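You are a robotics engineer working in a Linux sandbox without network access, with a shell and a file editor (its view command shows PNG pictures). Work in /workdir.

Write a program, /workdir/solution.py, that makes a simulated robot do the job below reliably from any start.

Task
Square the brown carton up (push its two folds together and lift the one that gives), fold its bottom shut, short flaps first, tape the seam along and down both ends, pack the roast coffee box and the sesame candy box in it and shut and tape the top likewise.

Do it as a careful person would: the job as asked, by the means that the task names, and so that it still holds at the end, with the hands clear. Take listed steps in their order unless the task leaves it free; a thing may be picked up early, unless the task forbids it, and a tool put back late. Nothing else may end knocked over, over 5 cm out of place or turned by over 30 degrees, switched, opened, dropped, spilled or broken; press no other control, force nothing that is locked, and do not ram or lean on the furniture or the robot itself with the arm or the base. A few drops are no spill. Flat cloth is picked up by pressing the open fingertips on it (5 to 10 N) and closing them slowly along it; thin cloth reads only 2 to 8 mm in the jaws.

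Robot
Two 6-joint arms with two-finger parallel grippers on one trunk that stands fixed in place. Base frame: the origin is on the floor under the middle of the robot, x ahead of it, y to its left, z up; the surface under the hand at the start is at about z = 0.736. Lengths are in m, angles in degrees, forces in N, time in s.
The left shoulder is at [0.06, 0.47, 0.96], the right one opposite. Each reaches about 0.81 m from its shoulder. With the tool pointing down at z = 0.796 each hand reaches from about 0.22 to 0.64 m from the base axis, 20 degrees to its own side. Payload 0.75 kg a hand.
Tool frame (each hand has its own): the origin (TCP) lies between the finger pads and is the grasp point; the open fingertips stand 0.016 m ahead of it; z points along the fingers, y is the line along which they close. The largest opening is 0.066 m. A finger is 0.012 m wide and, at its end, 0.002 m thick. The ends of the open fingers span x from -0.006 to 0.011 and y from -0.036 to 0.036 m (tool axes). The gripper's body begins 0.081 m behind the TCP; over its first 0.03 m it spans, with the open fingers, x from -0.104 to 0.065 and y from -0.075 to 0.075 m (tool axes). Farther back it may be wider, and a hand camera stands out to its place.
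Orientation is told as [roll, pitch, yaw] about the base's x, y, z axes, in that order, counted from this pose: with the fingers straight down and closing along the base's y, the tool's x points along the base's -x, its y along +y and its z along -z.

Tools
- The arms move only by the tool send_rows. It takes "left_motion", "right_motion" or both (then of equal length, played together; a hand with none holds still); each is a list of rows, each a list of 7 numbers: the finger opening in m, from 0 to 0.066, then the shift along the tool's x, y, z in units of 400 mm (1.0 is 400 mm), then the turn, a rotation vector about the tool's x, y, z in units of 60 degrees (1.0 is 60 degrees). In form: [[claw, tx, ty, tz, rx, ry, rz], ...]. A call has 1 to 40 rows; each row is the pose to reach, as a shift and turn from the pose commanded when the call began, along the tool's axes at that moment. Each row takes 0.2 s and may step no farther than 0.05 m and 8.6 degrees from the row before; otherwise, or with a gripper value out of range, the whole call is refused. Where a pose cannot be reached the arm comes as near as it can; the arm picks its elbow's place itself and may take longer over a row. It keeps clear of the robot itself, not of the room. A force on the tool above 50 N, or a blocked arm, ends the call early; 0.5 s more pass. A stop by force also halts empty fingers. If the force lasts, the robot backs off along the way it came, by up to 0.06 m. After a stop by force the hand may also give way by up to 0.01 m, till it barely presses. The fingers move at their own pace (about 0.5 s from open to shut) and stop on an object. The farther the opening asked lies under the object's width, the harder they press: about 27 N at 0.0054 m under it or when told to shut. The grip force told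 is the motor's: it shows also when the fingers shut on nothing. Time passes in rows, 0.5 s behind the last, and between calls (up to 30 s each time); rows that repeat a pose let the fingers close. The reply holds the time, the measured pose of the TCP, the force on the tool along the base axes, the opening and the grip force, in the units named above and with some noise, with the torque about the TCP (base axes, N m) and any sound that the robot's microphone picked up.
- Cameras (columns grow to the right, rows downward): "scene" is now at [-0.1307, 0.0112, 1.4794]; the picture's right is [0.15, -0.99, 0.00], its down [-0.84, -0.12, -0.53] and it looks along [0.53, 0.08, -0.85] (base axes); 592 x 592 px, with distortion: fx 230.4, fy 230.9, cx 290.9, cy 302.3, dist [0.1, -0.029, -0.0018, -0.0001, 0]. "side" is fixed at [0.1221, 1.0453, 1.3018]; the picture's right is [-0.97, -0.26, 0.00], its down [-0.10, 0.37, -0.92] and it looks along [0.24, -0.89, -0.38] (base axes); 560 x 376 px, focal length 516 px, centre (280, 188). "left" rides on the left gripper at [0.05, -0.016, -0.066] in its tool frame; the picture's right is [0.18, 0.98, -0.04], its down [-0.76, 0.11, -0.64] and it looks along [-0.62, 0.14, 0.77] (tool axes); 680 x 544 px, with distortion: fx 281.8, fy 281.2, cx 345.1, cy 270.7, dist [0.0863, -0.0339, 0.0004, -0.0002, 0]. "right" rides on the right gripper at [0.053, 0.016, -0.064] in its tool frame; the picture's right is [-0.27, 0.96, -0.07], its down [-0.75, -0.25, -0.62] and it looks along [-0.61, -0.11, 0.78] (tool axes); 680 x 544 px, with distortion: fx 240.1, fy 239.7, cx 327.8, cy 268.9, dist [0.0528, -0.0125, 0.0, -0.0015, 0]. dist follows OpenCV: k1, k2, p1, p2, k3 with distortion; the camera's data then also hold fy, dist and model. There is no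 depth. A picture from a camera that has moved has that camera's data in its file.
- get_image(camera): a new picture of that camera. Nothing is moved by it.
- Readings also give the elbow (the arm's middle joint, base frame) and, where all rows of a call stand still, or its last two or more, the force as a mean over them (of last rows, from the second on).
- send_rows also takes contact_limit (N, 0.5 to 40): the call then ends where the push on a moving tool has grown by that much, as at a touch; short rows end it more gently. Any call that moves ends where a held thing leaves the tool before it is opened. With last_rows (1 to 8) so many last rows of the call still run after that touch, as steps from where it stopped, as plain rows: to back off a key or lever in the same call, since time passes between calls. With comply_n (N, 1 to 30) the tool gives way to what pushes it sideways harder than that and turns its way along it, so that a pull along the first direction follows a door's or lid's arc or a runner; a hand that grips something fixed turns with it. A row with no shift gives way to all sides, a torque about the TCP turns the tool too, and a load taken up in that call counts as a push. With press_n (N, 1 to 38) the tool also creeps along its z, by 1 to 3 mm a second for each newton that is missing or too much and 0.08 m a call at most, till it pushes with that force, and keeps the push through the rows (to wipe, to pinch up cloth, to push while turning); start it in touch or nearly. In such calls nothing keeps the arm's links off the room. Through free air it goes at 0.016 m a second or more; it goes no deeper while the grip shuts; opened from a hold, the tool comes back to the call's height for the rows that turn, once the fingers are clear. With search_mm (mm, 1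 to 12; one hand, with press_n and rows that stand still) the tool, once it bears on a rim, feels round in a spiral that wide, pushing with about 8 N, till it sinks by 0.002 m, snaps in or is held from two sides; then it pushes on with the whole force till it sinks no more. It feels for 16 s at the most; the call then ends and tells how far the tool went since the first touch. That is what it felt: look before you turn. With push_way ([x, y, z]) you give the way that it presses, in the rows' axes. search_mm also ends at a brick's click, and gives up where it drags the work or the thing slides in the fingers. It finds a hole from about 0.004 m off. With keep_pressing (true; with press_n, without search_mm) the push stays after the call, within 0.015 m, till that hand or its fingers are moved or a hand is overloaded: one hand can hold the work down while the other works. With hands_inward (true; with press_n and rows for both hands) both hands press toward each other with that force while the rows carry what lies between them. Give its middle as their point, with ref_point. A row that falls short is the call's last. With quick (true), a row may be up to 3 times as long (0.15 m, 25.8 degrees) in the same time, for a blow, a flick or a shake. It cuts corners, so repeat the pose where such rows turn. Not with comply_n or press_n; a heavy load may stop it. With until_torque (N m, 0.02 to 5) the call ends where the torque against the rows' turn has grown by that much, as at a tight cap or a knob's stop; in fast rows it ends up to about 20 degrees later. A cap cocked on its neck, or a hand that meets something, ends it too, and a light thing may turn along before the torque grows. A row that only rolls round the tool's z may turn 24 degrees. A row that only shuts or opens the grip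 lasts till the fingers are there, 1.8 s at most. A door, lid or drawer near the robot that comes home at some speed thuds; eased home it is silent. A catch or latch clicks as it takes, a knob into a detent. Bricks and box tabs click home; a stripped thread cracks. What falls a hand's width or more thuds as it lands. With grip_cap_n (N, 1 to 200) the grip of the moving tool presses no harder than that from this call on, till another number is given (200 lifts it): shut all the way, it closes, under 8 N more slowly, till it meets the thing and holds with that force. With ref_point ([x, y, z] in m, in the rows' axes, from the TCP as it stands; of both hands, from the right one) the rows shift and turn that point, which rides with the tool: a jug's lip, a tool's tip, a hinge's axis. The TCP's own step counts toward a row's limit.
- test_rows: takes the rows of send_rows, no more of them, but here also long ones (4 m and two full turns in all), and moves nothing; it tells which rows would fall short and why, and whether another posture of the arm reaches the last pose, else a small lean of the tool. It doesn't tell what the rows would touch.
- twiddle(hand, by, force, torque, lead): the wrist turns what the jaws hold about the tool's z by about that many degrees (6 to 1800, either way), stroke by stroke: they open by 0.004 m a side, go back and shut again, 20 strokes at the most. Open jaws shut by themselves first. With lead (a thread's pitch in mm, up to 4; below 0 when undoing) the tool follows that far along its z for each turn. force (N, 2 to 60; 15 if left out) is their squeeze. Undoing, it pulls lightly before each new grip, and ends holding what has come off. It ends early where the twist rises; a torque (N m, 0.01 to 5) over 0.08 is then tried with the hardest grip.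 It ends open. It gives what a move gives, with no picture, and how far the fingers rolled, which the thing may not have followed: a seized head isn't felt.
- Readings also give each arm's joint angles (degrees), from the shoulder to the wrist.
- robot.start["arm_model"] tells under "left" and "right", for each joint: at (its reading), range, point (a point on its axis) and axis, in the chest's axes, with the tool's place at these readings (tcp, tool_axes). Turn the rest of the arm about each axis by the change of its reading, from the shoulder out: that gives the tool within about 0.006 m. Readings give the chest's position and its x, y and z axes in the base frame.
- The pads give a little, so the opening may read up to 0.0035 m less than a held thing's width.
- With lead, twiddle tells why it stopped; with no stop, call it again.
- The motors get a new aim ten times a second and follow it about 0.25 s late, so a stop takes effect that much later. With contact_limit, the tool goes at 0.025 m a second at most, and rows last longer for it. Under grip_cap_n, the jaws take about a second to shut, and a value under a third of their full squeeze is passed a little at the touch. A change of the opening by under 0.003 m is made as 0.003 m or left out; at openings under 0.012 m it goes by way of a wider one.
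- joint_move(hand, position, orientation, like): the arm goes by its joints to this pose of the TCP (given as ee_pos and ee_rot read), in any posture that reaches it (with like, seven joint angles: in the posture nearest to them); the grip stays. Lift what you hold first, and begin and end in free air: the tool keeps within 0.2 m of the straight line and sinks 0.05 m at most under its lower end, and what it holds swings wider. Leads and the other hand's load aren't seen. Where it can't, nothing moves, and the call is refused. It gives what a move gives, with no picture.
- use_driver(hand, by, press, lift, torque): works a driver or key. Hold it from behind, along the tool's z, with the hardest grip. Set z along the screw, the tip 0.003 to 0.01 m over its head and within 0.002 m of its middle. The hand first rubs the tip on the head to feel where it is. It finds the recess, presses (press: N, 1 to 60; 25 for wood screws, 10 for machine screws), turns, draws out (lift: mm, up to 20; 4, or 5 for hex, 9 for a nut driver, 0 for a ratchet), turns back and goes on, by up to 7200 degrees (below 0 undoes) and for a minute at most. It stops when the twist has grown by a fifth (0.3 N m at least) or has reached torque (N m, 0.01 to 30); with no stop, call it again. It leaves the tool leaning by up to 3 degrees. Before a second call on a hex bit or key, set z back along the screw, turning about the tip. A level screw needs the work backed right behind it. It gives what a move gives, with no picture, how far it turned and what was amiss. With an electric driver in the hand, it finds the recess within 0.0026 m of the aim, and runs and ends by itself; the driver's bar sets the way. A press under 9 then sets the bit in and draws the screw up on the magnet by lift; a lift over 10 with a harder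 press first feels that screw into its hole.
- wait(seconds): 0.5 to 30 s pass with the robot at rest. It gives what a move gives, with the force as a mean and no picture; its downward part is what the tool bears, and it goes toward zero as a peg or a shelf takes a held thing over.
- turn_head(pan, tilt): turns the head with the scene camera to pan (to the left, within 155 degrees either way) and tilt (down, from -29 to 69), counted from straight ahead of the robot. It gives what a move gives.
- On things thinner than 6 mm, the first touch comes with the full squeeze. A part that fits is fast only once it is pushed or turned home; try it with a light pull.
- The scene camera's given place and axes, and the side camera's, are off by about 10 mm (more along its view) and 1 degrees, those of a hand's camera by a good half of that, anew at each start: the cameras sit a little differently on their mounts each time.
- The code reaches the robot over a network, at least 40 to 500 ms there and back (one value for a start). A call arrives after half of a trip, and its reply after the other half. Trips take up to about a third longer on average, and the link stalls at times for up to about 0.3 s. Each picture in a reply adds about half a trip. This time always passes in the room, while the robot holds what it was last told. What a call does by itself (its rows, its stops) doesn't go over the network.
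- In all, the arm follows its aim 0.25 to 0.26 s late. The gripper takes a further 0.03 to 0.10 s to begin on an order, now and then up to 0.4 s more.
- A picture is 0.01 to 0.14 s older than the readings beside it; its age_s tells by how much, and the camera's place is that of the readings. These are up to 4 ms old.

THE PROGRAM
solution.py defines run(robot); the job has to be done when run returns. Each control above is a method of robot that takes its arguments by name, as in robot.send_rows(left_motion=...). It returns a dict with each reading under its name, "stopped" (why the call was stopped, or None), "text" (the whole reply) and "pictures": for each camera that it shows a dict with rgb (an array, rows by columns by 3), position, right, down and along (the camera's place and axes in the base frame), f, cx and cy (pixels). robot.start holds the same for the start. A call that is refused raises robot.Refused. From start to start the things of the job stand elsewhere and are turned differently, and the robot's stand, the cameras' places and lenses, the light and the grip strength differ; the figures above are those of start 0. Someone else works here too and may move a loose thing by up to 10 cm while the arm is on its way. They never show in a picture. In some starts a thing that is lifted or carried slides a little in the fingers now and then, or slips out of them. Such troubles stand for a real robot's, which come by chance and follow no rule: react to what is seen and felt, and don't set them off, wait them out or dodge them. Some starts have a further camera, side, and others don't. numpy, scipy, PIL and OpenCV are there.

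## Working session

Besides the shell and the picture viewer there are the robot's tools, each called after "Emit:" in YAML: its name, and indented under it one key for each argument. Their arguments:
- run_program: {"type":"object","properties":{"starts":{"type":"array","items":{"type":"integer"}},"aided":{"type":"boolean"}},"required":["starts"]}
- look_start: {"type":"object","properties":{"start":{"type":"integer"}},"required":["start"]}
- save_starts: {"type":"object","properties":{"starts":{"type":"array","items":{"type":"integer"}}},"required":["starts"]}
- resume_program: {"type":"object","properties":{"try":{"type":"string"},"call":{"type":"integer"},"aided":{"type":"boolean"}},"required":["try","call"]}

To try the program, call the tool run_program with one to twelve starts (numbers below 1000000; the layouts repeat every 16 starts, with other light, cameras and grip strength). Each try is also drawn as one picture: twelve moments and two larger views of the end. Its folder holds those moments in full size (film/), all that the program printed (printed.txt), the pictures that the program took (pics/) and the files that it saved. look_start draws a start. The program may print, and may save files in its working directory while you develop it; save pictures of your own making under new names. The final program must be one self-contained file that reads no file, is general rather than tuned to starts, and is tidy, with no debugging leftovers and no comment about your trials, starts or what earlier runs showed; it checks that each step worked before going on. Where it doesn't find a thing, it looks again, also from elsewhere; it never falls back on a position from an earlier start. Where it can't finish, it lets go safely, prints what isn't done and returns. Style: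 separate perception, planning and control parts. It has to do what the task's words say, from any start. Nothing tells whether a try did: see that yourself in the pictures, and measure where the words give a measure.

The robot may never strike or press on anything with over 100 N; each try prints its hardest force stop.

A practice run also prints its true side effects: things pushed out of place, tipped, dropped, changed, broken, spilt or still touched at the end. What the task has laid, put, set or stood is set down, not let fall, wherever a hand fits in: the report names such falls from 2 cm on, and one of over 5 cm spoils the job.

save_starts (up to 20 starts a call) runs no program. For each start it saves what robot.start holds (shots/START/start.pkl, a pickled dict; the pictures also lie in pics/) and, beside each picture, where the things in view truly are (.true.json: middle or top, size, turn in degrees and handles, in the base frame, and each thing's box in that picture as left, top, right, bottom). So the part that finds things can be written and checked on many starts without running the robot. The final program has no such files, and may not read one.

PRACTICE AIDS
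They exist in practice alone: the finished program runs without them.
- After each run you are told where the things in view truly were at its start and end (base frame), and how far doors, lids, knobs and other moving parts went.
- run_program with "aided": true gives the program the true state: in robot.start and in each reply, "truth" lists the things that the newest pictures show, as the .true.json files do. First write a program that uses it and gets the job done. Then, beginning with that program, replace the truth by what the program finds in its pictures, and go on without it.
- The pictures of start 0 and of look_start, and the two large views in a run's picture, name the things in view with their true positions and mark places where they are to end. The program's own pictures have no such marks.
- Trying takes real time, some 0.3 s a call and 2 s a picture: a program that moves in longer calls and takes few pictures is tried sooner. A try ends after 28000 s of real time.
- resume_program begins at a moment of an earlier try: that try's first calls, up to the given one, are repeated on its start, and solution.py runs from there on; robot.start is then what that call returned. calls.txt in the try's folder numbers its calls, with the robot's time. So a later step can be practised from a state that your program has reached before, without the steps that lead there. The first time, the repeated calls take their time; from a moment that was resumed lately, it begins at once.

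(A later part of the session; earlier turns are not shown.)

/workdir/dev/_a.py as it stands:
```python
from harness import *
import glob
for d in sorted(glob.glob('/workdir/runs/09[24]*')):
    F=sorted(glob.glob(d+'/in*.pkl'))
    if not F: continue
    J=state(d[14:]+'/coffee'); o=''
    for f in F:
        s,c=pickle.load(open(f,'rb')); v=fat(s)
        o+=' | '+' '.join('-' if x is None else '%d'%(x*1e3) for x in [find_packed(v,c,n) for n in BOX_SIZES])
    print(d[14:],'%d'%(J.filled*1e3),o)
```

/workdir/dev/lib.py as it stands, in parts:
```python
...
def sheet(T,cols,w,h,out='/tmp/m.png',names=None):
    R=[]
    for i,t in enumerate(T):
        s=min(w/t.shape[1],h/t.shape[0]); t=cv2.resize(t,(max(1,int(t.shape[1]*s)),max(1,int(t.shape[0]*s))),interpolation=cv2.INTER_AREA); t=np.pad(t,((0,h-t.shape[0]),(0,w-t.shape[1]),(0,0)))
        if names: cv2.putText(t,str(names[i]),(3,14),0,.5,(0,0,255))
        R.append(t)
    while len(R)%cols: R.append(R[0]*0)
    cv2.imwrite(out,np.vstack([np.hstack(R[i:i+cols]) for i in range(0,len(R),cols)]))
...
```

```bash
cd /workdir; cat src/c_vision.py
```

```text
# ----------------------------------------------------------------------------
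# Perception: pictures, and fitting shapes to the warm-coloured things in them
# ----------------------------------------------------------------------------

def sample(image, pixels, outside=0.0):
    return map_coordinates(image, [pixels[..., 1], pixels[..., 0]], order=1, cval=outside, output=np.float32)


class View:
    """An undistorted picture, with its colours balanced so that the bench is (1, 1, 1)."""

    def __init__(self, picture, camera, white=None):
        self.camera = camera
        self.focal = np.array([picture["f"], picture.get("fy", picture["f"])])
        self.centre = np.array([picture["cx"], picture["cy"]])
        lens = np.eye(3)
        lens[:2] = np.c_[np.diag(self.focal), self.centre]
        raw = cv2.undistort(np.asarray(picture["rgb"], np.float32), lens,
                            np.array(picture.get("dist", np.zeros(5)), float))
        self.white = self.bench_colour(raw, white)
        self.rgb = raw / self.white.astype(np.float32)
        self.tint = self.rgb[..., 0] - self.rgb[..., 2]
        red, green, blue = cv2.split(cv2.GaussianBlur(self.rgb, (0, 0), 0.8) + 0.02)
        self.warmth = np.log(red / blue)
        self.hue = (red - green) / np.maximum(red - blue, 0.02)
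        self.warm = (red - blue > 0.19) & (self.warmth > 0.22)
        self.hidden = ((red < 0.38) & ~self.warm).astype(np.uint8)
        self.parts = slice(None)

    def bench_colour(self, raw, white):
        """The bench is the least warm of the large bright areas; a known cast helps to pick it out."""
        x, y = np.mgrid[0.3:0.7:0.01, -0.55:0.4:0.01]
        pixels = self.project(np.c_[x.ravel(), y.ravel(), np.full(x.size, BENCH_HEIGHT)])
        colours = np.stack([sample(raw[..., c], pixels) for c in range(3)], axis=1)
        colours = colours[colours.min(axis=1) > 30]
        if white is not None:
            colours = colours[np.ptp(np.log(colours / white), axis=1) < 0.12]
        if len(colours) < 20:
            return np.full(3, 170.0) if white is None else white
        colours = colours[colours.sum(axis=1) > 0.65 * np.percentile(colours.sum(axis=1), 85)]
        warmth = colours[:, 0] / colours[:, 2]
        return np.median(colours[warmth <= 1.12 * np.percentile(warmth, 15)], axis=0)

    def project(self, points, camera=None):
        local = apply(inverse(self.camera if camera is None else camera), points)
        return local[..., :2] / np.maximum(local[..., 2:], 0.01) * self.focal + self.centre

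    def hull(self, solid):
        return cv2.convexHull(np.round(self.project(solid).clip(-3000, 3000) * 8).astype(np.int32))

    def silhouette(self, solids, grow=0):
        mask = np.zeros(self.tint.shape, np.uint8)
        for solid in solids:
            if apply(inverse(self.camera), solid)[:, 2].min() > 0.01:
                cv2.fillConvexPoly(mask, self.hull(solid), 1, shift=3)
        return cv2.dilate(mask, np.ones((2 * grow + 1,) * 2, np.uint8)) if grow else mask

    def hide(self, spheres):
        """Marks where the robot's arms and its deck may stand in front of things."""
        behind_deck = self.camera[0, 3] < DECK_EDGE
        mask = self.silhouette([cuboid((0.1, -0.6, DECK_TOP), (DECK_EDGE + 0.03, 0.6, DECK_TOP))] * int(behind_deck))
        local = apply(inverse(self.camera), spheres[:, :3])
        for centre, point, radius in zip(self.project(spheres[:, :3]), local, spheres[:, 3]):
            if point[2] > 0.15:
                cv2.circle(mask, (int(centre[0]), int(centre[1])), int(radius * self.focal[0] / point[2] + 1), 1, -1)
        self.hidden |= mask & ~self.warm

    def without(self, solids):
        """This view with other things taken for mere obstacles to it."""
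        other, mask = copy(self), self.silhouette(solids, 1)
        other.hidden, other.warm = self.hidden | mask, self.warm & (mask == 0)
        return other

    def reds(self, parts):
        """This view with nothing but red taken for warm, so that it shows only these parts of a shape."""
        other, redness = copy(self), self.rgb[..., 0] - 1.7 * self.rgb[..., 1]
        other.tint, other.warm = 1.5 * redness.clip(min=-0.04), redness > 0.1
        other.hidden, other.parts = self.hidden & (self.rgb[..., 0] < 0.01), parts
        return other

    def creams(self):
        """This view with cream, which may be so bright that it looks white, taken for warm; from close by, fully so."""
        close = self.camera[2, 3] - BENCH_HEIGHT < 0.6
        other, green = copy(self), cv2.GaussianBlur(self.rgb[..., 1], (0, 0), 0.8)
        glare = np.maximum(1.5 * (green - 1.17), 10 * (green - 1.02).clip(0, 0.15) * self.warmth.clip(0, 0.1))
        other.tint = 2 * (self.warmth + glare).clip(-0.05, 0.22) if close else self.tint + glare
        other.warm = (self.warmth + glare > 0.16) & (other.tint > 0.19) & (self.hidden == 0)
        return other

    def votes(self, wanted):
        """+1 where a thing may be, -1 where it cannot, 0 where the view is blocked."""
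        return np.where(wanted, 1.0, self.hidden - 1.0).astype(np.float32)

    def cover(self, votes, solids):
        """The votes that a shape collects."""
        mask = self.silhouette(solids[self.parts])
        x, y, w, h = cv2.boundingRect(mask)
        return float((votes[y:y + h, x:x + w] * mask[y:y + h, x:x + w]).sum())

    def outline(self, solids):
        """Points on the silhouette, as (vertex, vertex, share between them), and their outward normals."""
        first, second, share, normals, count = [], [], [], [], 0
        corners = [self.project(solid) for solid in solids]
        spacing = np.clip(np.ptp(np.vstack(corners), axis=0).max() / 45, 2, 8)
        for pixels in corners:
            ring = cv2.convexHull(pixels.astype(np.float32), returnPoints=False)[:, 0]
            for i, j in zip(ring, np.roll(ring, -1)):
                edge = pixels[j] - pixels[i]
                n = int(min(norm(edge), 1500) / spacing + 0.4)
                first += [count + i] * n
                second += [count + j] * n
                share += [(k + 0.5) / n for k in range(n)]
                normals += [unit((edge[1], -edge[0]))] * n
            count += len(pixels)
        marks, normals = np.c_[first, second, share], np.reshape(normals, (-1, 2))
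        outside = self.project(marked_points(solids, marks)) + 2.5 * normals
        free = sample(self.silhouette(solids), outside, outside=1.0) < 0.1
        return marks[free], normals[free]

    def edges(self, solids, reach):
        """Looks across the silhouette for the step from warm to grey; also tells how much of it is in view."""
        marks, normals = self.outline(solids[self.parts])
        pixels = self.project(marked_points(solids, marks))
        steps = np.arange(-reach - 3, reach + 3.1, 0.5)
        line = pixels[:, None] + steps[:, None] * normals[:, None]
        sideways = (normals[:, ::-1] * (1, -1))[:, None]
        profile = sum(sample(self.tint, line + side * sideways) for side in (-1, 0, 1)) / 3
        fall = -gaussian_filter1d(profile, 1.6, axis=1, order=1, mode="nearest")
        possible = (np.roll(profile, -5, axis=1) < 0.15 + 0.3 * profile) & (np.abs(steps) <= reach)
        best = np.argmax(fall * possible * np.exp(-0.7 * (steps / reach) ** 2), axis=1)
        rows = np.arange(len(best))
        before, peak, after = (fall[rows, np.clip(best + k, 0, len(steps) - 1)] for k in (-1, 0, 1))
        offset = steps[best] + 0.25 * ((after - before) / np.maximum(2 * peak - before - after, 1e-6)).clip(-2, 2)
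        found = pixels + offset[:, None] * normals
        in_view = sample(self.hidden, pixels + 2.5 * normals, outside=1.0) < 0.3
        good = possible[rows, best] & (peak > 0.014) & (np.abs(offset) < reach)
        for out in (2.0, 3.5):
            good &= sample(self.hidden, found + out * normals, outside=1.0) < 0.3
        return Edges(marks[good], normals[good], found[good], int((in_view | good).sum()))


def marked_points(solids, marks):
    vertices = np.vstack(solids)
    share = marks[:, 2:]
    return vertices[marks[:, 0].astype(int)] * (1 - share) + vertices[marks[:, 1].astype(int)] * share


@dataclass
class Edges:
    marks: np.ndarray
    normals: np.ndarray
    pixels: np.ndarray
    in_view: int

    def misfit(self, view, solids, camera=None):
        return ((view.project(marked_points(solids, self.marks), camera) - self.pixels) * self.normals).sum(axis=1)


@dataclass
class Fit:
    values: np.ndarray
    support: float
    points: int

    @property
    def good(self):
        return self.support > 0.5 and self.points >= 12


def soften(misfit, scale):
    """Residuals whose squares grow only slowly for outliers."""
    return np.sign(misfit) * np.sqrt(np.log1p((misfit / scale) ** 2))


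def settle(views, shape, guess, steps, wanted=lambda view: view.warm):
    """Coarse search for the values with which a shape covers most of the wanted colour."""
    votes = [view.votes(wanted(view)) for view in views]

    def score(values):
        solids = shape(values)
        return sum(view.cover(its_votes, solids) for view, its_votes in zip(views, votes))

    values, steps = np.array(guess, float), np.array(steps, float)
    best, random = score(values), np.random.default_rng(0)
    for scale in (1, 0.5, 0.25, 0.12):
        moves = np.r_[np.diag(steps)[steps > 0], 0.7 * steps * random.normal(size=(4, len(steps)))] * scale
        for _ in range(4):
            before = best
            for move in np.r_[moves, -moves]:
                best, values = max((best, values), (score(values + move), values + move), key=lambda pair: pair[0])
            if best == before:
                break
    return values


def fit(views, shape, guess, spread, reach=6.0, settled=False):
    """Fits a shape's silhouette to the edges in the first view, then in all; values with no spread stay fixed."""
    guess, spread = np.array(guess, float), np.array(spread, float)
    basis = np.diag(spread)[spread > 0]
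    state = np.zeros(len(basis))
    rounds = [[reach], [0.7 * reach], [3.0], [2.0]]
    if len(views) > 1:
        rounds = [[reach] + [30.0] * (len(views) - 1)] if settled else rounds
        rounds += [[2.0] + [span] * (len(views) - 1) for span in (22.0, 12.0, 7.0, 4.0, 3.0)]
    for spans in rounds:
        edges = [view.edges(shape(guess + state @ basis), span) for view, span in zip(views, spans)]

        def misfits(state):
            solids = shape(guess + state @ basis)
            return np.concatenate([edge.misfit(view, solids) / span for view, edge, span in zip(views, edges, spans)])

        state = least_squares(lambda s: np.r_[soften(misfits(s), 1 / 3), s], state, max_nfev=12).x
    near = int((np.abs(misfits(state)) < 0.65).sum())
    return Fit(guess + state @ basis, near / max(sum(edge.in_view for edge in edges), 1), near)


class Plan:
    """A view of the bench from straight above."""

    CELL = 0.005
    GRID = np.mgrid[0.1:0.9:CELL, -0.85:0.7:CELL]

    def __init__(self, view, height):
        self.pixels = view.project(np.dstack([*self.GRID, np.full(self.GRID[0].shape, height)]))

    def of(self, image):
        return sample(image.astype(np.float32), self.pixels)

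    @classmethod
    def at(cls, image, points):
        cells = (np.asarray(points)[..., :2] - cls.GRID[:, 0, 0]) / cls.CELL
        return sample(image, np.atleast_2d(cells[..., ::-1]))

    def match(self, layers, headings, within=True):
        """The (x, y, heading) at which templates, given as functions of local x and y, score best."""
        dx, dy = np.mgrid[-50:51, -50:51] * self.CELL
        images = [(self.of(image), template) for image, template in layers]
        best = (-np.inf, None)
        for angle in headings:
            x, y = dx * cos(angle) + dy * sin(angle), dy * cos(angle) - dx * sin(angle)
            score = sum(cv2.filter2D(image, -1, template(x, y).astype(np.float32), borderType=cv2.BORDER_CONSTANT)
                        for image, template in images)
            score = np.where((self.GRID[0] < 0.74) & within, score, -np.inf)
            cell = np.unravel_index(np.argmax(score), score.shape)
            if score[cell] > best[0]:
                best = (score[cell], (self.GRID[0][cell], self.GRID[1][cell], angle))
        return best[1]


def framed_rectangle(length, width, rim):
    """A template that wants its inside filled and its rim empty."""
    def template(x, y):
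        out = np.maximum(np.abs(x) - length / 2, np.abs(y) - width / 2)
        return np.where(out < 0, 1.0, np.where(out < rim, -0.5, 0.0))
    return template


def card_pixels(view):
    return view.warm & (view.warmth < 1.15) & (view.hue > 0.3) & (view.hue < 0.7)


def slot_darkness(view, base):
    """How clearly the slots between short and long flaps show where this reading puts them."""
    x, y = np.meshgrid(WIDTH - LENGTH / 2 + np.arange(-0.016, 0.0161, 0.001),
                       np.r_[-0.115:-0.06:0.004, 0.06:0.115:0.004])
    pixels = view.project(apply(base, np.dstack([x, y, flat_top(x)])))
    red = sample(view.rgb[..., 0], pixels)
    rows = (sample(view.warm.astype(np.uint8), pixels)[:, [0, -1]] > 0.5).all(axis=1)
    return (np.median(red, axis=1) - red.min(axis=1))[rows].mean() if rows.sum() > 5 else 0.0


def find_flat_carton(views, bench, height_spread=0.0, last=None):
    """The base of the flat carton, or None. Its slots, or its last known pose, tell which end is which."""
    scene, template = views[0], framed_rectangle(LENGTH + WIDTH, 2 * HALF_TUBE, 0.03)
    x, y, angle = Plan(scene, bench + 0.01).match([(scene.votes(card_pixels(scene)), template)], range(-180, 0, 4))
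    guesses = [(x - WIDTH / 2 * cos(a), y - WIDTH / 2 * sin(a), bench, a) for a in (angle, angle + 180)]
    readings = [fit(views, lambda values: flat_shape(placed(values)), guess, (0.02, 0.02, height_spread, 5))
                for guess in guesses]
    if last is None:
        best = max(readings, key=lambda reading: slot_darkness(scene, placed(reading.values)))
    else:
        best = max(readings, key=lambda reading: cos(reading.values[3] - heading(last)))
    return placed(best.values) if best.good else None


def fit_carton(views, guess, spread, bench):
    """Seeks the opened carton close to a guess, then farther off; gives (how well the views bear it out, carton)."""
    def carton(change):
        return guess.changed(change) if bench is None else guess.changed(change).resting(bench)

    def shape(change):
        return carton(change).shape()

    spread = np.array(spread, float)
    start = np.zeros(len(spread))
    results = [fit(views, shape, start, spread)]
    if results[0].support < 0.75:
        results.append(fit(views, shape, settle(views[:1], shape, start, spread), spread))
    if max(result.support for result in results) < 0.65:
        votes, steps = views[0].votes(views[0].warm), np.linspace(-0.12, 0.12, 9)
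        changes = (np.r_[x, y, 0, 0, 0, turn, np.zeros(5)] for x, y, turn in product(steps, steps, range(-60, 61, 20)))
        start = max(changes, key=lambda change: views[0].cover(votes, shape(change)))
        results.append(fit(views, shape, settle(views[:1], shape, start, spread), spread))
    best = max(results, key=lambda result: result.support)
    return best.support * best.good, carton(best.values)


def find_carton(views, guesses, spread, bench=None):
    """The opened carton near one of the guesses, or None; with the bench's height given, it rests on it."""
    support, carton = max((fit_carton(views, guess, spread, bench) for guess in guesses), key=lambda pair: pair[0])
    return carton if support else None


def find_gun(views, bench, last=None):
    """The base of the tape gun lying on the bench, or None; it is sought by its colours, and where it was last."""
    first = views[0]
    red = first.warm & (first.warmth > 0.6) & (first.hue > 0.7)
    orange = first.warm & (first.warmth > 1.0) & (first.hue < 0.62)

    def radius(x, y):
        return np.hypot(x - ROLL[0], y - ROLL[1])

    def handle(x, y):
        return (np.abs(x + 0.088) < 0.065) & (np.abs(y + 0.0175) < 0.012)

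    def shape(values):
        return gun_shape(placed(values))

    layers = [(first.votes(red), lambda x, y: (radius(x, y) < 0.033) | handle(x, y)),
              (first.votes(orange), lambda x, y: np.abs(radius(x, y) - 0.048) < 0.007)]
    x, y, angle = Plan(first, bench + 0.05).match(layers, range(-180, 180, 8))
    starts = [settle([first], shape, (x, y, bench, angle), (0.01, 0.01, 0, 5))]
    if last is not None:
        starts.append((*last[:2, 3], bench, heading(last)))
    best = max((fit(views, shape, start, (0.02, 0.02, 0, 5), 4) for start in starts),
               key=lambda result: result.good * result.points)
    return placed(best.values) if best.good else None


def find_held_gun(views, guess):
    """The base of the gun in the hand, where it may have slid and swung between the fingers, or None."""
    def base(change):
        return guess @ about_hold(twist(change))

    def shape(change):
        return gun_shape(base(change))

    reds = [view.reds(GUN_RED_PARTS) for view in views]
    starts = np.zeros(6), settle(reds, shape, np.zeros(6), (0.008, 0, 0.004, 0, 6, 0))
    best = max((fit(views[:1] + reds[1:], shape, start, (0.005, 0.001, 0.002, 0.7, 5, 0.7), 4) for start in starts),
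               key=lambda result: result.support)
    return base(best.values) if best.support > 0.4 else None


def taped_share(view, rim, points):
    """Of the points on the carton's middle plane that show, the share that is warmer than the card beside them."""
    rows = [view.project(apply(rim @ shift(y=across), points)) for across in (-0.006, 0.006, -0.052, 0.052)]
    warmth, shown = (np.array([sample(image, row) for row in rows])
                     for image in (view.warmth, view.warm.astype(np.uint8)))
    middle, card = warmth[:2][shown[:2] > 0.9], warmth[2:][shown[2:] > 0.9]
    return np.mean(middle > np.median(card) + 0.22) if len(middle) and len(card) else 0.0


def box_colour(view, name):
    """How strongly each pixel shows the box's own colour: yellow for the candy, red for the coffee."""
    excess = view.tint * (2 * view.hue - 1)
    return np.clip((-excess if "candy" in name else excess) / 0.2, 0, 1) * (view.warm & (view.warmth > 0.5))


def fit_box(views, colour, guess, doubt):
    """How well the views bear a box out that lies near the guess and shows its colour, and that box."""
    def shape(change):
        return guess.changed(change).shape()

    start = settle(views, shape, np.zeros(10), doubt * np.array([0.01, 0.01, 0, 0, 0, 15, 0, 0, 0, 0]))
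    result = fit(views, shape, start, (0.02, 0.02, 0, 0, 0, 10, 0.025, 0.001, 0.0005, 0.0005), 4, settled=True)
    covered = views[0].silhouette(shape(result.values)) > views[0].hidden
    needed = 0.6 if guess.base[0, 3] < WORK_DEPTH else 0.85
    plausible = result.support > needed and result.points >= 18 and colour[covered].sum() > 0.12 * covered.sum()
    return result.support * plausible, guess.changed(result.values)


def find_box(views, room, name, last=None):
    """A box lying on the bench on a long face, or None; it is sought by its colour, and where it was last."""
    size, colour = np.array(BOX_SIZES[name]), box_colour(views[0], name)
    views = [view.creams() for view in views]
    plan = Plan(views[0], room.bench + size[2] / 2)
    layer = colour + 0.25 * views[0].warm - 0.15, framed_rectangle(size[0] + 0.02, size[1] + 0.03, 0.04)
    untried = (room.inside > 0) | (Plan.GRID[0] < 0.35)
    best, found = 0, None
    for _ in range(3):
        x, y, angle = plan.match([layer], range(0, 180, 15), untried)
        untried &= np.hypot(Plan.GRID[0] - x, Plan.GRID[1] - y) > 0.09
        for doubt in (1, 0.15):
            for order, odds in (([0, 1, 2], 1.0), ([0, 2, 1], 0.8)):
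                support, box = fit_box(views, colour, Box(name, placed((x, y, room.bench, angle)), size[order]), doubt)
                if support * odds > best:
                    best, found = support * odds, box
            if best > 0.88:
                return found
    if last and not found:
        best, found = fit_box(views, colour, last, 0)
    return found if best else None


def find_packed(view, carton, name):
    """How far along the carton its inside is yellower, for the candy, or redder, for the coffee, than card; or None."""
    along, across = np.mgrid[-0.105:0.105:0.002, -0.06:0.06:0.002]
    height = np.full(along.shape, 2 * CARD - HALF_SHUT + BOX_SIZES[name][2])
    pixels = view.project(apply(carton.middle, np.dstack([along, across, height])))
    shown = sample(view.hidden, pixels, outside=1.0) < 0.5
    if shown.sum() < 500:
        return None
    excess = sample(cv2.GaussianBlur(view.rgb, (0, 0), 0.8) @ np.array([1, -2, 1]), pixels)[shown]
    excess -= np.median(excess)
    coloured = excess < -0.13 if "candy" in name else excess > 0.15
    return np.mean(np.percentile(along[shown][coloured], (20, 80))) if coloured.mean() > 0.012 else None


def disc(radius):
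    cells = 2 * int(radius / Plan.CELL) + 1
    return cv2.getStructuringElement(cv2.MORPH_ELLIPSE, (cells, cells))


def distance_from(mask):
    """Each place's distance from a part of the plan, negative within it."""
    outside, inside = (cv2.distanceTransform(part.astype(np.uint8), cv2.DIST_L2, 5) for part in (~mask, mask))
    return (outside - inside) * Plan.CELL


def survey_bench(view, bench, things):
    """Two plans: how far each place is inside the bench's edge, and how far from things foreign to the job."""
    plan = Plan(view, bench)
    shade = np.log(cv2.GaussianBlur(view.rgb, (0, 0), 1.2) + 0.02)
    contrast = cv2.morphologyEx(shade, cv2.MORPH_GRADIENT, np.ones((3, 3), np.uint8)).max(axis=2)
    plain = (np.ptp(shade, axis=2) < 0.14) & (shade[..., 1] > -0.55) & (contrast < 0.06) & (view.hidden == 0)
    bare = plan.of(plain) > 0.5
    known = cv2.dilate(plan.of(view.silhouette(things)), disc(0.025)) > 0.5
    areas = cv2.connectedComponents(cv2.morphologyEx((bare | known).astype(np.uint8), cv2.MORPH_OPEN, disc(0.03)))[1]
    free = areas == np.argmax(np.bincount(areas[known & (areas > 0)], minlength=1))
    top = np.zeros(free.shape, np.uint8)
    cv2.fillConvexPoly(top, cv2.convexHull(cv2.findNonZero((free & ~known).astype(np.uint8))), 1)
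    foreign = cv2.erode(top, disc(0.015)) & ~free & (plan.of(view.hidden) < 0.5)
    foreign = cv2.morphologyEx(foreign, cv2.MORPH_OPEN, disc(0.02)) > 0
    return distance_from(top == 0), distance_from(foreign)
```

View /workdir/runs/119_start238/film/11_1289s.png

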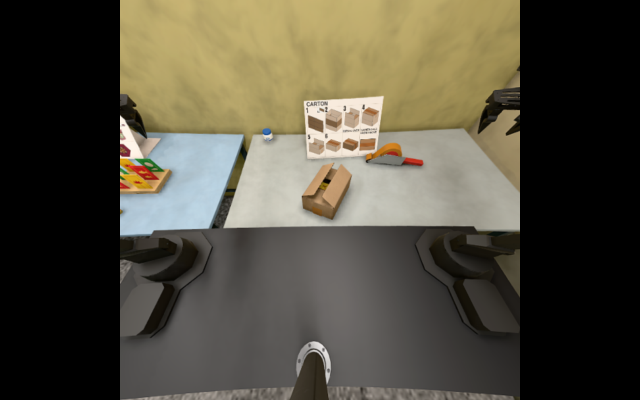

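```bash
cd /workdir; ls runs/119_start239/film; cat dev/lib.py; cat src/f_poses.py
```

```text
00_0s.png
01_145s.png
02_405s.png
03_580s.png
04_705s.png
05_838s.png
06_930s.png
07_1074s.png
08_1102s.png
09_1122s.png
10_1147s.png
11_1179s.png
"""loads src/* into one namespace, with true file names in tracebacks"""
import glob as _g,pickle,json,sys,time
for _f in sorted(_g.glob('/workdir/src/[a-z]_*.py')): exec(compile(open(_f).read(),_f,'exec'))
np.set_printoptions(precision=3,suppress=True,linewidth=200)
def truth(k):
    return {t['name']:t for j in(k%16,k%16+16) for f in sorted(_g.glob(f'/workdir/shots/{j}/pics/*.true.json')) for t in json.load(open(f))['things']}
def start(k): return pickle.load(open(f'/workdir/shots/{k}/start.pkl','rb'))
def draw(view,shapes,zoom=3,pad=25,box=None):
    im=cv2.resize((view.rgb[...,::-1]*170).clip(0,255).astype(np.uint8),None,fx=zoom,fy=zoom,interpolation=cv2.INTER_CUBIC); A=[]
    for solids in shapes:
        m,n=view.outline(solids); P=view.project(marked_points(solids,m)); A.append(P); e=view.edges(solids,2.5)
        for p in P: cv2.circle(im,tuple(((p+.5)*zoom).astype(int).tolist()),1,(255,0,0),-1)
        for p in e.pixels: cv2.circle(im,tuple(((p+.5)*zoom).astype(int).tolist()),1,(0,255,0),-1)
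    A=np.vstack(A+[np.zeros((0,2))])
    if box is None and not len(A): return im
    x0,y0,x1,y1=(np.array(box if box is not None else np.r_[A.min(0)-pad,A.max(0)+pad]).clip(0)*zoom).astype(int); return im[y0:y1,x0:x1]
def sheet(T,cols,w,h,out='/tmp/m.png',names=None):
    R=[]
    for i,t in enumerate(T):
        s=min(w/t.shape[1],h/t.shape[0]); t=cv2.resize(t,(max(1,int(t.shape[1]*s)),max(1,int(t.shape[0]*s))),interpolation=cv2.INTER_AREA); t=np.pad(t,((0,h-t.shape[0]),(0,w-t.shape[1]),(0,0)))
        if names: cv2.putText(t,str(names[i]),(3,14),0,.5,(0,0,255))
        R.append(t)
    while len(R)%cols: R.append(R[0]*0)
    cv2.imwrite(out,np.vstack([np.hstack(R[i:i+cols]) for i in range(0,len(R),cols)]))
_fit=fit; LAST=[]
def fit(*a,**k):
    r=_fit(*a,**k); LAST.append(r); return r
def old(run,name):
    p=pickle.load(open(f'/workdir/runs/{run:03d}_start1/shot_{name}.pkl','rb')); v=View(p,told_camera(p)); v.hide(np.zeros((0,4))); v.truth={t['name']:t for t in p['truth']}; return v

def dev_steps(J): return [(n,(lambda s=s:J.attempt(*s))) for n,s in zip('cal places room1 room lay recal open stand square fold tape turn splay coffee candy fold2 tape2 park'.split(),J.steps().values())]
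def recs(r):
    f=open(f'/workdir/runs/{r}/rec.pkl','rb')
    while True:
        try: yield pickle.load(f)
        except EOFError: return
def state(r): return pickle.load(open(f'/workdir/runs/{r}.pkl','rb'))[0]


# ----------------------------------------------------------------------------
# Planning: where the hands go. On the standing carton x points to its far end, y to its left
# ----------------------------------------------------------------------------

TIP = 0.016
WORK_HEADING = -25.0
TAIL = 0.043
LEAST_MERIT = -11
GUN_GRIP = frame(GUN_HOLD, (sin(42), 0, -cos(42)), x=X)
GUN_SLIDING_GRIPS = [frame(GUN_HOLD + (along, 0, 0.006), (sin(lean), 0, -cos(lean)), x=way * X)
                     for along, lean in ((-0.012, 0), (-0.012, 25), (-0.07, 0), (-0.09, -20), (-0.07, 40))
                     for way in (-1, 1)]
PACKING_GRIPS = [(-0.01, 7, 0)]
SHIFTING_GRIPS = list(product((0, -0.025, 0.025), (0, 15, 30, 45, 55), (0, -8, 8)))


def raised(matrix, height):
    return shift(z=height) @ matrix


def backed(tool, distance):
    return tool @ shift(z=-distance)


def fingertips(position, z, x):
    return frame(position, z, x=x) @ shift(-0.0025, 0, -TIP)


def flat_middle(base):
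    return base @ shift(WIDTH / 2)


def flat_edge(base, side, along):
    """A place on the flat carton's outline, with y pointing outward; side is that way's angle from the right fold."""
    reach = HALF_TUBE if side % 180 else (LENGTH + WIDTH) / 2
    return flat_middle(base) @ turn_z(side - 90) @ shift(along, reach, 0.003 if side else 0.008)


def at_edge(edge, way, along, outward, out=0.0):
    """Shut fingertips beside an edge, just over the bench; the hand leans so far along the edge and away from it."""
    return leaning(edge, (0, out + 0.003, 0.001 + 0.007 * sin(along)), way * along, outward, x=way * X)


def at_left_fold(base, out=0.0, height=0.003, lean=44):
    return base @ fingertips((-LENGTH / 2 - 0.0016 - out, 0, height), (sin(lean), 0, -cos(lean)), -Y)


def at_right_fold(base, corner, out=0.0, lean=38):
    along, height = LENGTH / 2 + WIDTH * cos(corner) + 0.0016 + out, 0.0028 + (WIDTH + 0.0025) * sin(corner)
    return base @ fingertips((along, 0, height), (-sin(lean), 0, -cos(lean)), -Y)


def round_right_fold(base, corner, gap):
    """Fingers with this gap astride the right fold, the lower one's tip on the wall beneath it."""
    wall = np.clip(corner, 45, 90)
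    offset = (0.25 + wall / 300) * (cos(wall) * X + sin(wall) * Z) + sin(45) / 2 * (X - Z)
    return at_right_fold(base @ shift(*-gap * offset), corner, lean=45)


def pinching(carton, end, lean, along=0.01, height=0.103):
    """The hold on an upright short flap: end is -1 for the near one, and the hand leans toward the left wall."""
    return carton.end_wall(end) @ frame((0, along, height), (0, -sin(lean), -cos(lean)), x=-Y)


def standing_way(carton, goal, bench, lean):
    """The left hand's hold on the lying carton, and its poses as it turns it upright, just over the goal."""
    first, last, way = carton.end_wall(-1), goal.end_wall(-1), [pinching(carton, -1, lean, 0.018, 0.107)]
    for share in (0.05, 0.25, 0.5, 0.75, 1):
        middle = first[:3, 3] + share * (last - first)[:3, 3]
        middle[2] = bench + 0.03 + SIDE * cos(90 * share) + HALF_TUBE * sin(90 * share)
        turn = heading(first) + share * wrap(heading(last) - heading(first))
        way.append(shift(*middle) @ turn_z(turn) @ turn_x(90 - 90 * share) @ inverse(first) @ way[0])
    return way


def leaning(rim, point, far, left, x=-Y):
    """Fingertips at a point over the carton, the hand leaning so far toward its far end and its left side."""
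    return rim @ fingertips(point, (-sin(far) / cos(far), -sin(left) / cos(left), -1), x)


def on_flap(angle, radius, off):
    """How far inward and upward of its hinge a point off a flap's outer face lies."""
    return radius * sin(angle) - off * cos(angle), radius * cos(angle) + off * sin(angle)


def on_near_flap(rim, angle, radius, gap=0.064):
    """The left hand's far fingertip on the near flap; its other one ends up outside the wall."""
    inward, up = on_flap(angle, radius, 0.003)
    return leaning(rim, (inward - 0.112, 0.018, up - CARD), -26, 8) @ shift(y=gap / 2 + 0.001)


def on_far_flap(rim, angle, radius):
    inward, up = on_flap(angle, radius, 0.003)
    return leaning(rim, (0.112 - inward, -0.005, up - CARD), min(26, angle / 2 + 5), -18) @ shift(y=OPEN / 2)


def on_short_flaps(rim):
    """The open right hand holds the near flap down with one fingertip and the far one with the other finger's side."""
    return leaning(rim, (-0.048, -0.016, -0.008), 24, -14) @ shift(y=-OPEN / 2)


def by_corner(rim, angle, lag=0, gap=CARD):
    """The left hand's hold on the left flap's near corner; opened, it can roll back on its outer fingertip."""
    face = rim @ shift(y=SIDE - CARD / 2) @ turn_x(angle) @ shift(-0.1, CARD / 2, 0.057)
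    return face @ turn_x(-lag) @ frame((0, -gap / 2, 0.01), (sin(50), 0, -cos(50)), x=-X)


def by_edge(rim, side, angle):
    """The hold on the free edge of a long flap for the hand on that side."""
    hinge, lean = rim @ shift(-side * 0.04, side * (SIDE - CARD / 2)) @ turn_x(side * angle), 24 if side > 0 else -6
    return hinge @ frame((0, 0, 0.06), (sin(lean), 0, -cos(lean)), x=-X)


def on_right_flap(rim, angle, radius=0.058):
    inward, up = on_flap(angle, radius, 0.003)
    return leaning(rim, (0.005, inward - 0.077, up), 8, -np.clip(90 - angle, 38, 72), x=-X)


def on_left_flap(rim, height):
    return leaning(rim, (-0.078, 0.026, height + 0.005), -30, 24, x=-X)


def astride_seam(rim, height):
    return leaning(rim, (-0.06, 0, height + 0.005), -35, 0, x=-X)


def beside_seam(rim, height):
    return leaning(rim, (-0.02, 0.06, height), -30, 38, x=-X)


def rolling(rim, along, height, tilt):
    """The gun's pose with its roller at a point over the seam; its handle tilts toward the near end."""
    return rim @ frame((along, 0, height), -Y, x=sin(tilt) * X - cos(tilt) * Z) @ shift(*-ROLLER)


def clamping(foot, side, turn, height, out=0.0):
    """Fingertips on the long walls: the left pair turns the carton about the right ones."""
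    if side < 0:
        return foot @ frame((0, -SIDE - out, height - 0.003), Y, x=-Z) @ turn_y(28) @ shift(0.003, 0, -TIP)
    return foot @ shift(z=height) @ turn_y(turn) @ frame((0, SIDE + out, 0), -Y, x=-X) @ shift(-0.001, 0, -TIP)


def box_grip(size, along, tilt, lean):
    """The tool's pose on a box, across its width; it tilts toward the box's x axis."""
    return shift(along, 0, size[2] - 0.008) @ turn_x(lean) @ frame((0, 0, 0), (-sin(tilt), 0, -cos(tilt)), x=X)


def stowed(carton, box, along, height):
    """The pose of a box crosswise over the carton's floor; toward an end it leans, for the hand to fit in."""
    lean = 420 * (np.clip(along, -0.018, 0.018) - along)
    floor = 2 * CARD - HALF_SHUT + box.size[1] / 2 * abs(sin(lean))
    return carton.middle @ shift(along, min(0.008, height / 8), floor + height) @ turn_y(lean) @ turn_z(90)


def low_spheres(model, tool):
    """The room that an arm takes up while its hand works close over the bench."""
    return arm_spheres(model.links(model.nearest(tool, PARKED)), 0.0)


class Places:
    """Where the carton is worked on: within easy reach of both hands, well on the bench and clear of the gun."""

    def __init__(self, room, right_model, gun):
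        def grazing(base):
            spheres = low_spheres(right_model, at_right_fold(base, 2, 0.015))
            return max(0, (spheres[:, 3] + 0.015 - cuboid_distances(spheres[:, :3], gun_bulk(gun))).max())

        x = 0.385 if Plan.at(room.inside, (0.385, -0.04))[0] > 0.09 else 0.398
        self.opening = min((placed((x + 0.017, y, room.bench, -100)) for y in (0.04, 0.055, 0.07, 0.085)), key=grazing)
        self.squaring, self.sealing, self.turned, self.packing = (
            placed((x, y, room.bench, WORK_HEADING)) for y in (-0.02, -0.06, -0.01, 0.06))
        self.turning = placed((x + 0.016, -0.015, room.bench, -14))


def gun_places(model, base, grip, margin):
    """Poses of the lying gun, from the nearest on, at which a grip keeps clear of the deck and the joints' ends."""
    for turn in (0, 5, -5, 10, -10, 16, -16, 24, -24):
        place = base @ about_hold(turn_z(turn))
        lack = DECK_EDGE + 0.018 - apply(place, GUN_HOLD - 0.177 * X)[0]
        place = shift(lack + 0.015 if lack > 0 else 0) @ place
        path = best_path(model, [raised(place @ grip, 0.1), place @ grip], PARKED)
        if path and min(map(model.margin, path)) > margin:
            yield place


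def gun_stroke(model, clearances, start, goal):
    """How a hand slides the lying gun by its handle, all or part of its way: (grip, its pose after it), or None."""
    for share, grip in product((1, 0.6, 0.3), GUN_SLIDING_GRIPS):
        first, last = start @ grip, blend(start @ grip, goal @ grip, share)
        path = best_path(model, [raised(first, 0.1), first, last, raised(last, 0.08)], PARKED)
        if path and all(model.margin(q) > 4 and q[2] > 22 and elbow_room(model, q) > 0 and
                        clearances(arm_spheres(model.links(q), OPEN)[FINGER_SPHERES:]).min() > 0 for q in path):
            return grip, last @ inverse(grip)
    return None


def on_gun(model, base, height):
    """Shut fingertips over the lying gun's hub, the hand leaning toward its shoulder."""
    hub = apply(base, ROLL + (-0.02, 0, TAPE_WIDTH / 2))
    return leaning(placed((*hub, atan2(*(model.shoulder - hub)[1::-1]))), (0, 0, height + 0.005), 36, 0, x=X)


def edge_stance(model, room, things, edges):
    """The best stance, as (merit, the arguments of at_edge), in which a hand can go along with an edge."""
    best = (-np.inf, None)
    for stance in product((1, -1), (0, 20, 38), (25, 42, 5, -12)):
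        merit = -0.05 * abs(stance[2] - 25) - 0.03 * stance[1]
        tools = [at_edge(edge, *stance, out=0.008) for edge in edges]
        path = merit > best[0] and best_path(model, [raised(tools[0], 0.07), *tools, raised(tools[-1], 0.05)], PARKED)
        if path and all(q[2] > 25 and abs(q[4]) > 12 and model.margin(q) > 6 for q in path):
            spheres = np.array([arm_spheres(model.links(q), 0.0) for q in path])
            fingers, rest = (part.reshape(-1, 4) for part in np.split(spheres, [FINGER_SPHERES], axis=1))
            gap = min(room.clearances(rest, things).min(), Plan.at(room.clear, fingers).min(),
                      Plan.at(room.inside, edges[0][:3, 3])[0] - 0.01,
                      (cuboid_distances(fingers[:, :3], things) - fingers[:, 3]).min())
            best = max(best, (merit + 400 * min(gap - 0.008, 0), stance), key=lambda pair: pair[0])
    return best


def flat_way(start, way, turn):
    """The flat carton's poses as it is shifted and turned about its middle."""
    return [shift(*way * min(1, 1.5 * share)) @ flat_middle(start) @ turn_z(turn * share) @ shift(-WIDTH / 2)
            for share in np.linspace(0, 1, 4)]


def sliding_plan(models, room, things, start, goal):
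    """How the hands slide the flat carton between them, all or part of its way: (edges, stance) for each."""
    way, turn = (flat_middle(goal) - flat_middle(start))[:3, 3], wrap(heading(goal) - heading(start))
    sides = sorted((0, 90, 180, 270), key=lambda side: -sin(heading(start) + side + turn / 4))[:2]
    best, plan = LEAST_MERIT, None
    shares = (1, 1), (1, 0.5), (0.5, 0.25)
    for (shifted, turned), side, along in product(shares, sides, (0, -0.04, 0.04, -0.07, 0.07)):
        if best > -2 - 4 * (1 - turned):
            break
        bases = flat_way(start, way * shifted, turn * turned)
        ways = [[flat_edge(base, side + flip, along * cos(flip)) for base in bases] for flip in (0, 180)]
        merits, stances = zip(*(edge_stance(model, room, things, edges) for model, edges in zip(models.values(), ways)))
        if min(merits) - 4 * (1 - turned) > best:
            best, plan = min(merits) - 4 * (1 - turned), dict(zip(models, zip(ways, stances)))
    return plan


def pushing_plan(models, room, things, start, goal):
    """How one hand pushes the flat carton a little nearer to its goal."""
    way = (flat_middle(goal) - flat_middle(start))[:3, 3]
    outward = {side: flat_edge(start, side, 0)[:3, 1] for side in (0, 90, 180, 270)}
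    for side, (hand, model) in product(sorted(outward, key=lambda side: outward[side] @ way)[:2], models.items()):
        push = outward[side] * np.clip(outward[side] @ way, -0.08, -0.02)
        edges = [flat_edge(base, side, 0) for base in flat_way(start, push, 0)]
        merit, stance = edge_stance(model, room, things, edges)
        if merit > LEAST_MERIT:
            return {hand: (edges, stance)}
    return None


def parking_places(room, left_model, places, box, others, one_more=False):
    """Poses for a box, beside the work places and pointing at the left shoulder; the roomiest come first."""
    def roominess(base):
        solids = replace(box, base=base).shape()
        rim = apply(base, [(along, across, 0.02) for along in (-0.065, 0, 0.065) for across in (-0.03, 0.03)])
        gaps = [Plan.at(room.inside, rim).min() + 0.015, Plan.at(room.clear, rim).min() - 0.04,
                (cuboid_distances(busy[:, :3], solids) - busy[:, 3]).min(),
                cuboid_distances(rim, others).min() - 0.03, cuboid_distances(rim, carton).min() - 0.06]
        stretch = max(0, norm(base[:2, 3] - left_model.shoulder[:2]) - 0.54)
        return min(*gaps, 0.035) - 0.01 * base[0, 3] - 0.3 * stretch

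    def left_over(base):
        apart = (np.abs(apply(inverse(base), bases[:, :3, 3]))[:, :2] - (0.155, 0.086)).max(axis=1)
        return np.minimum(scores, apart).max()

    low_hands = at_left_fold(places.opening, 0.03), clamping(places.turning, 1, 180, 0.08, 0.03)
    busy = np.vstack([low_spheres(left_model, tool) for tool in low_hands])
    carton = Carton(raised(places.packing, HALF_SHUT), lower=90).shape()
    bases = np.array([placed((x, y, room.bench, atan2(left_model.shoulder[1] - y, left_model.shoulder[0] - x)))
                      for x, y in product(np.arange(0.29, 0.63, 0.015), np.arange(0.27, 0.56, 0.015))])
    scores = np.array([roominess(base) for base in bases])
    ranks = np.minimum(scores, [left_over(base) for base in bases]) + 0.1 * scores if one_more else scores
    return [bases[index] for index in np.argsort(-ranks) if scores[index] > -0.012]


def relay_places(room, left_model, box, others):
    """Poses for a box, between the arms, at which the left hand can take it."""
    def clearances(spheres):
        return room.clearances(spheres, others)

    for x, y, turn in product(np.arange(0.32, 0.52, 0.04), np.arange(0.16, -0.05, -0.04), (0, -30, 30, -60, 60, 90)):
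        base = placed((x, y, room.bench, turn + atan2(left_model.shoulder[1] - y, left_model.shoulder[0] - x)))
        rim = apply(base, [(along, across, 0.005) for along in (-0.065, 0, 0.065) for across in (-0.03, 0.03)])
        gap = min(Plan.at(room.inside, rim).min(), Plan.at(room.clear, rim).min(), cuboid_distances(rim, others).min())
        if gap > 0.015 and box_grasps(left_model, replace(box, base=base), clearances, PACKING_GRIPS):
            yield from (base, base @ turn_z(180))


def box_grasps(model, box, clearances, grips):
    """Ways to take a box, as (merit, the box with its x axis toward the hand's tilt, grip); the best come first."""
    grasps = []
    for turn, (along, tilt, lean) in product((0, 180), grips):
        turned, grip = replace(box, base=box.base @ turn_z(turn)), box_grip(box.size, along, tilt, lean)
        tool = turned.base @ grip
        path = best_path(model, [backed(tool, 0.09), tool, raised(tool, 0.04)], PARKED)
        if path and min(q[2] for q in path) > 22:
            gap = min(clearances(arm_spheres(model.links(q), OPEN)).min() for q in path)
            awkward = 0.1 * abs(tilt - 15) + abs(lean) + 100 * abs(along) + 0.03 * abs(path[-1][5])
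            if gap > -0.008:
                grasps.append((600 * min(gap, 0.012) - awkward, turned, grip))
    return sorted(grasps, key=lambda grasp: -grasp[0])
```

```bash
cd /workdir/dev; cat > /tmp/a.py <<'E'
from lib import *
import glob
T=[];N=[]
for r in ('119_start238','119_start239'):
    fs=sorted(glob.glob(f'/workdir/runs/{r}/pics/*_right.png'))[-4:]
    for f in fs[-2:]: T.append(cv2.imread(f)); N.append(f[-25:])
    f=sorted(glob.glob(f'/workdir/runs/{r}/pics/*_scene.png'))[-1]
    im=cv2.imread(f); T.append(cv2.resize(im[170:370,220:520],None,fx=3,fy=3,interpolation=cv2.INTER_CUBIC)); N.append(f[-25:])
sheet(T,3,600,440,names=N)
E
cp /tmp/a.py _a.py; python3 _a.py
```

```text
(no output)
```

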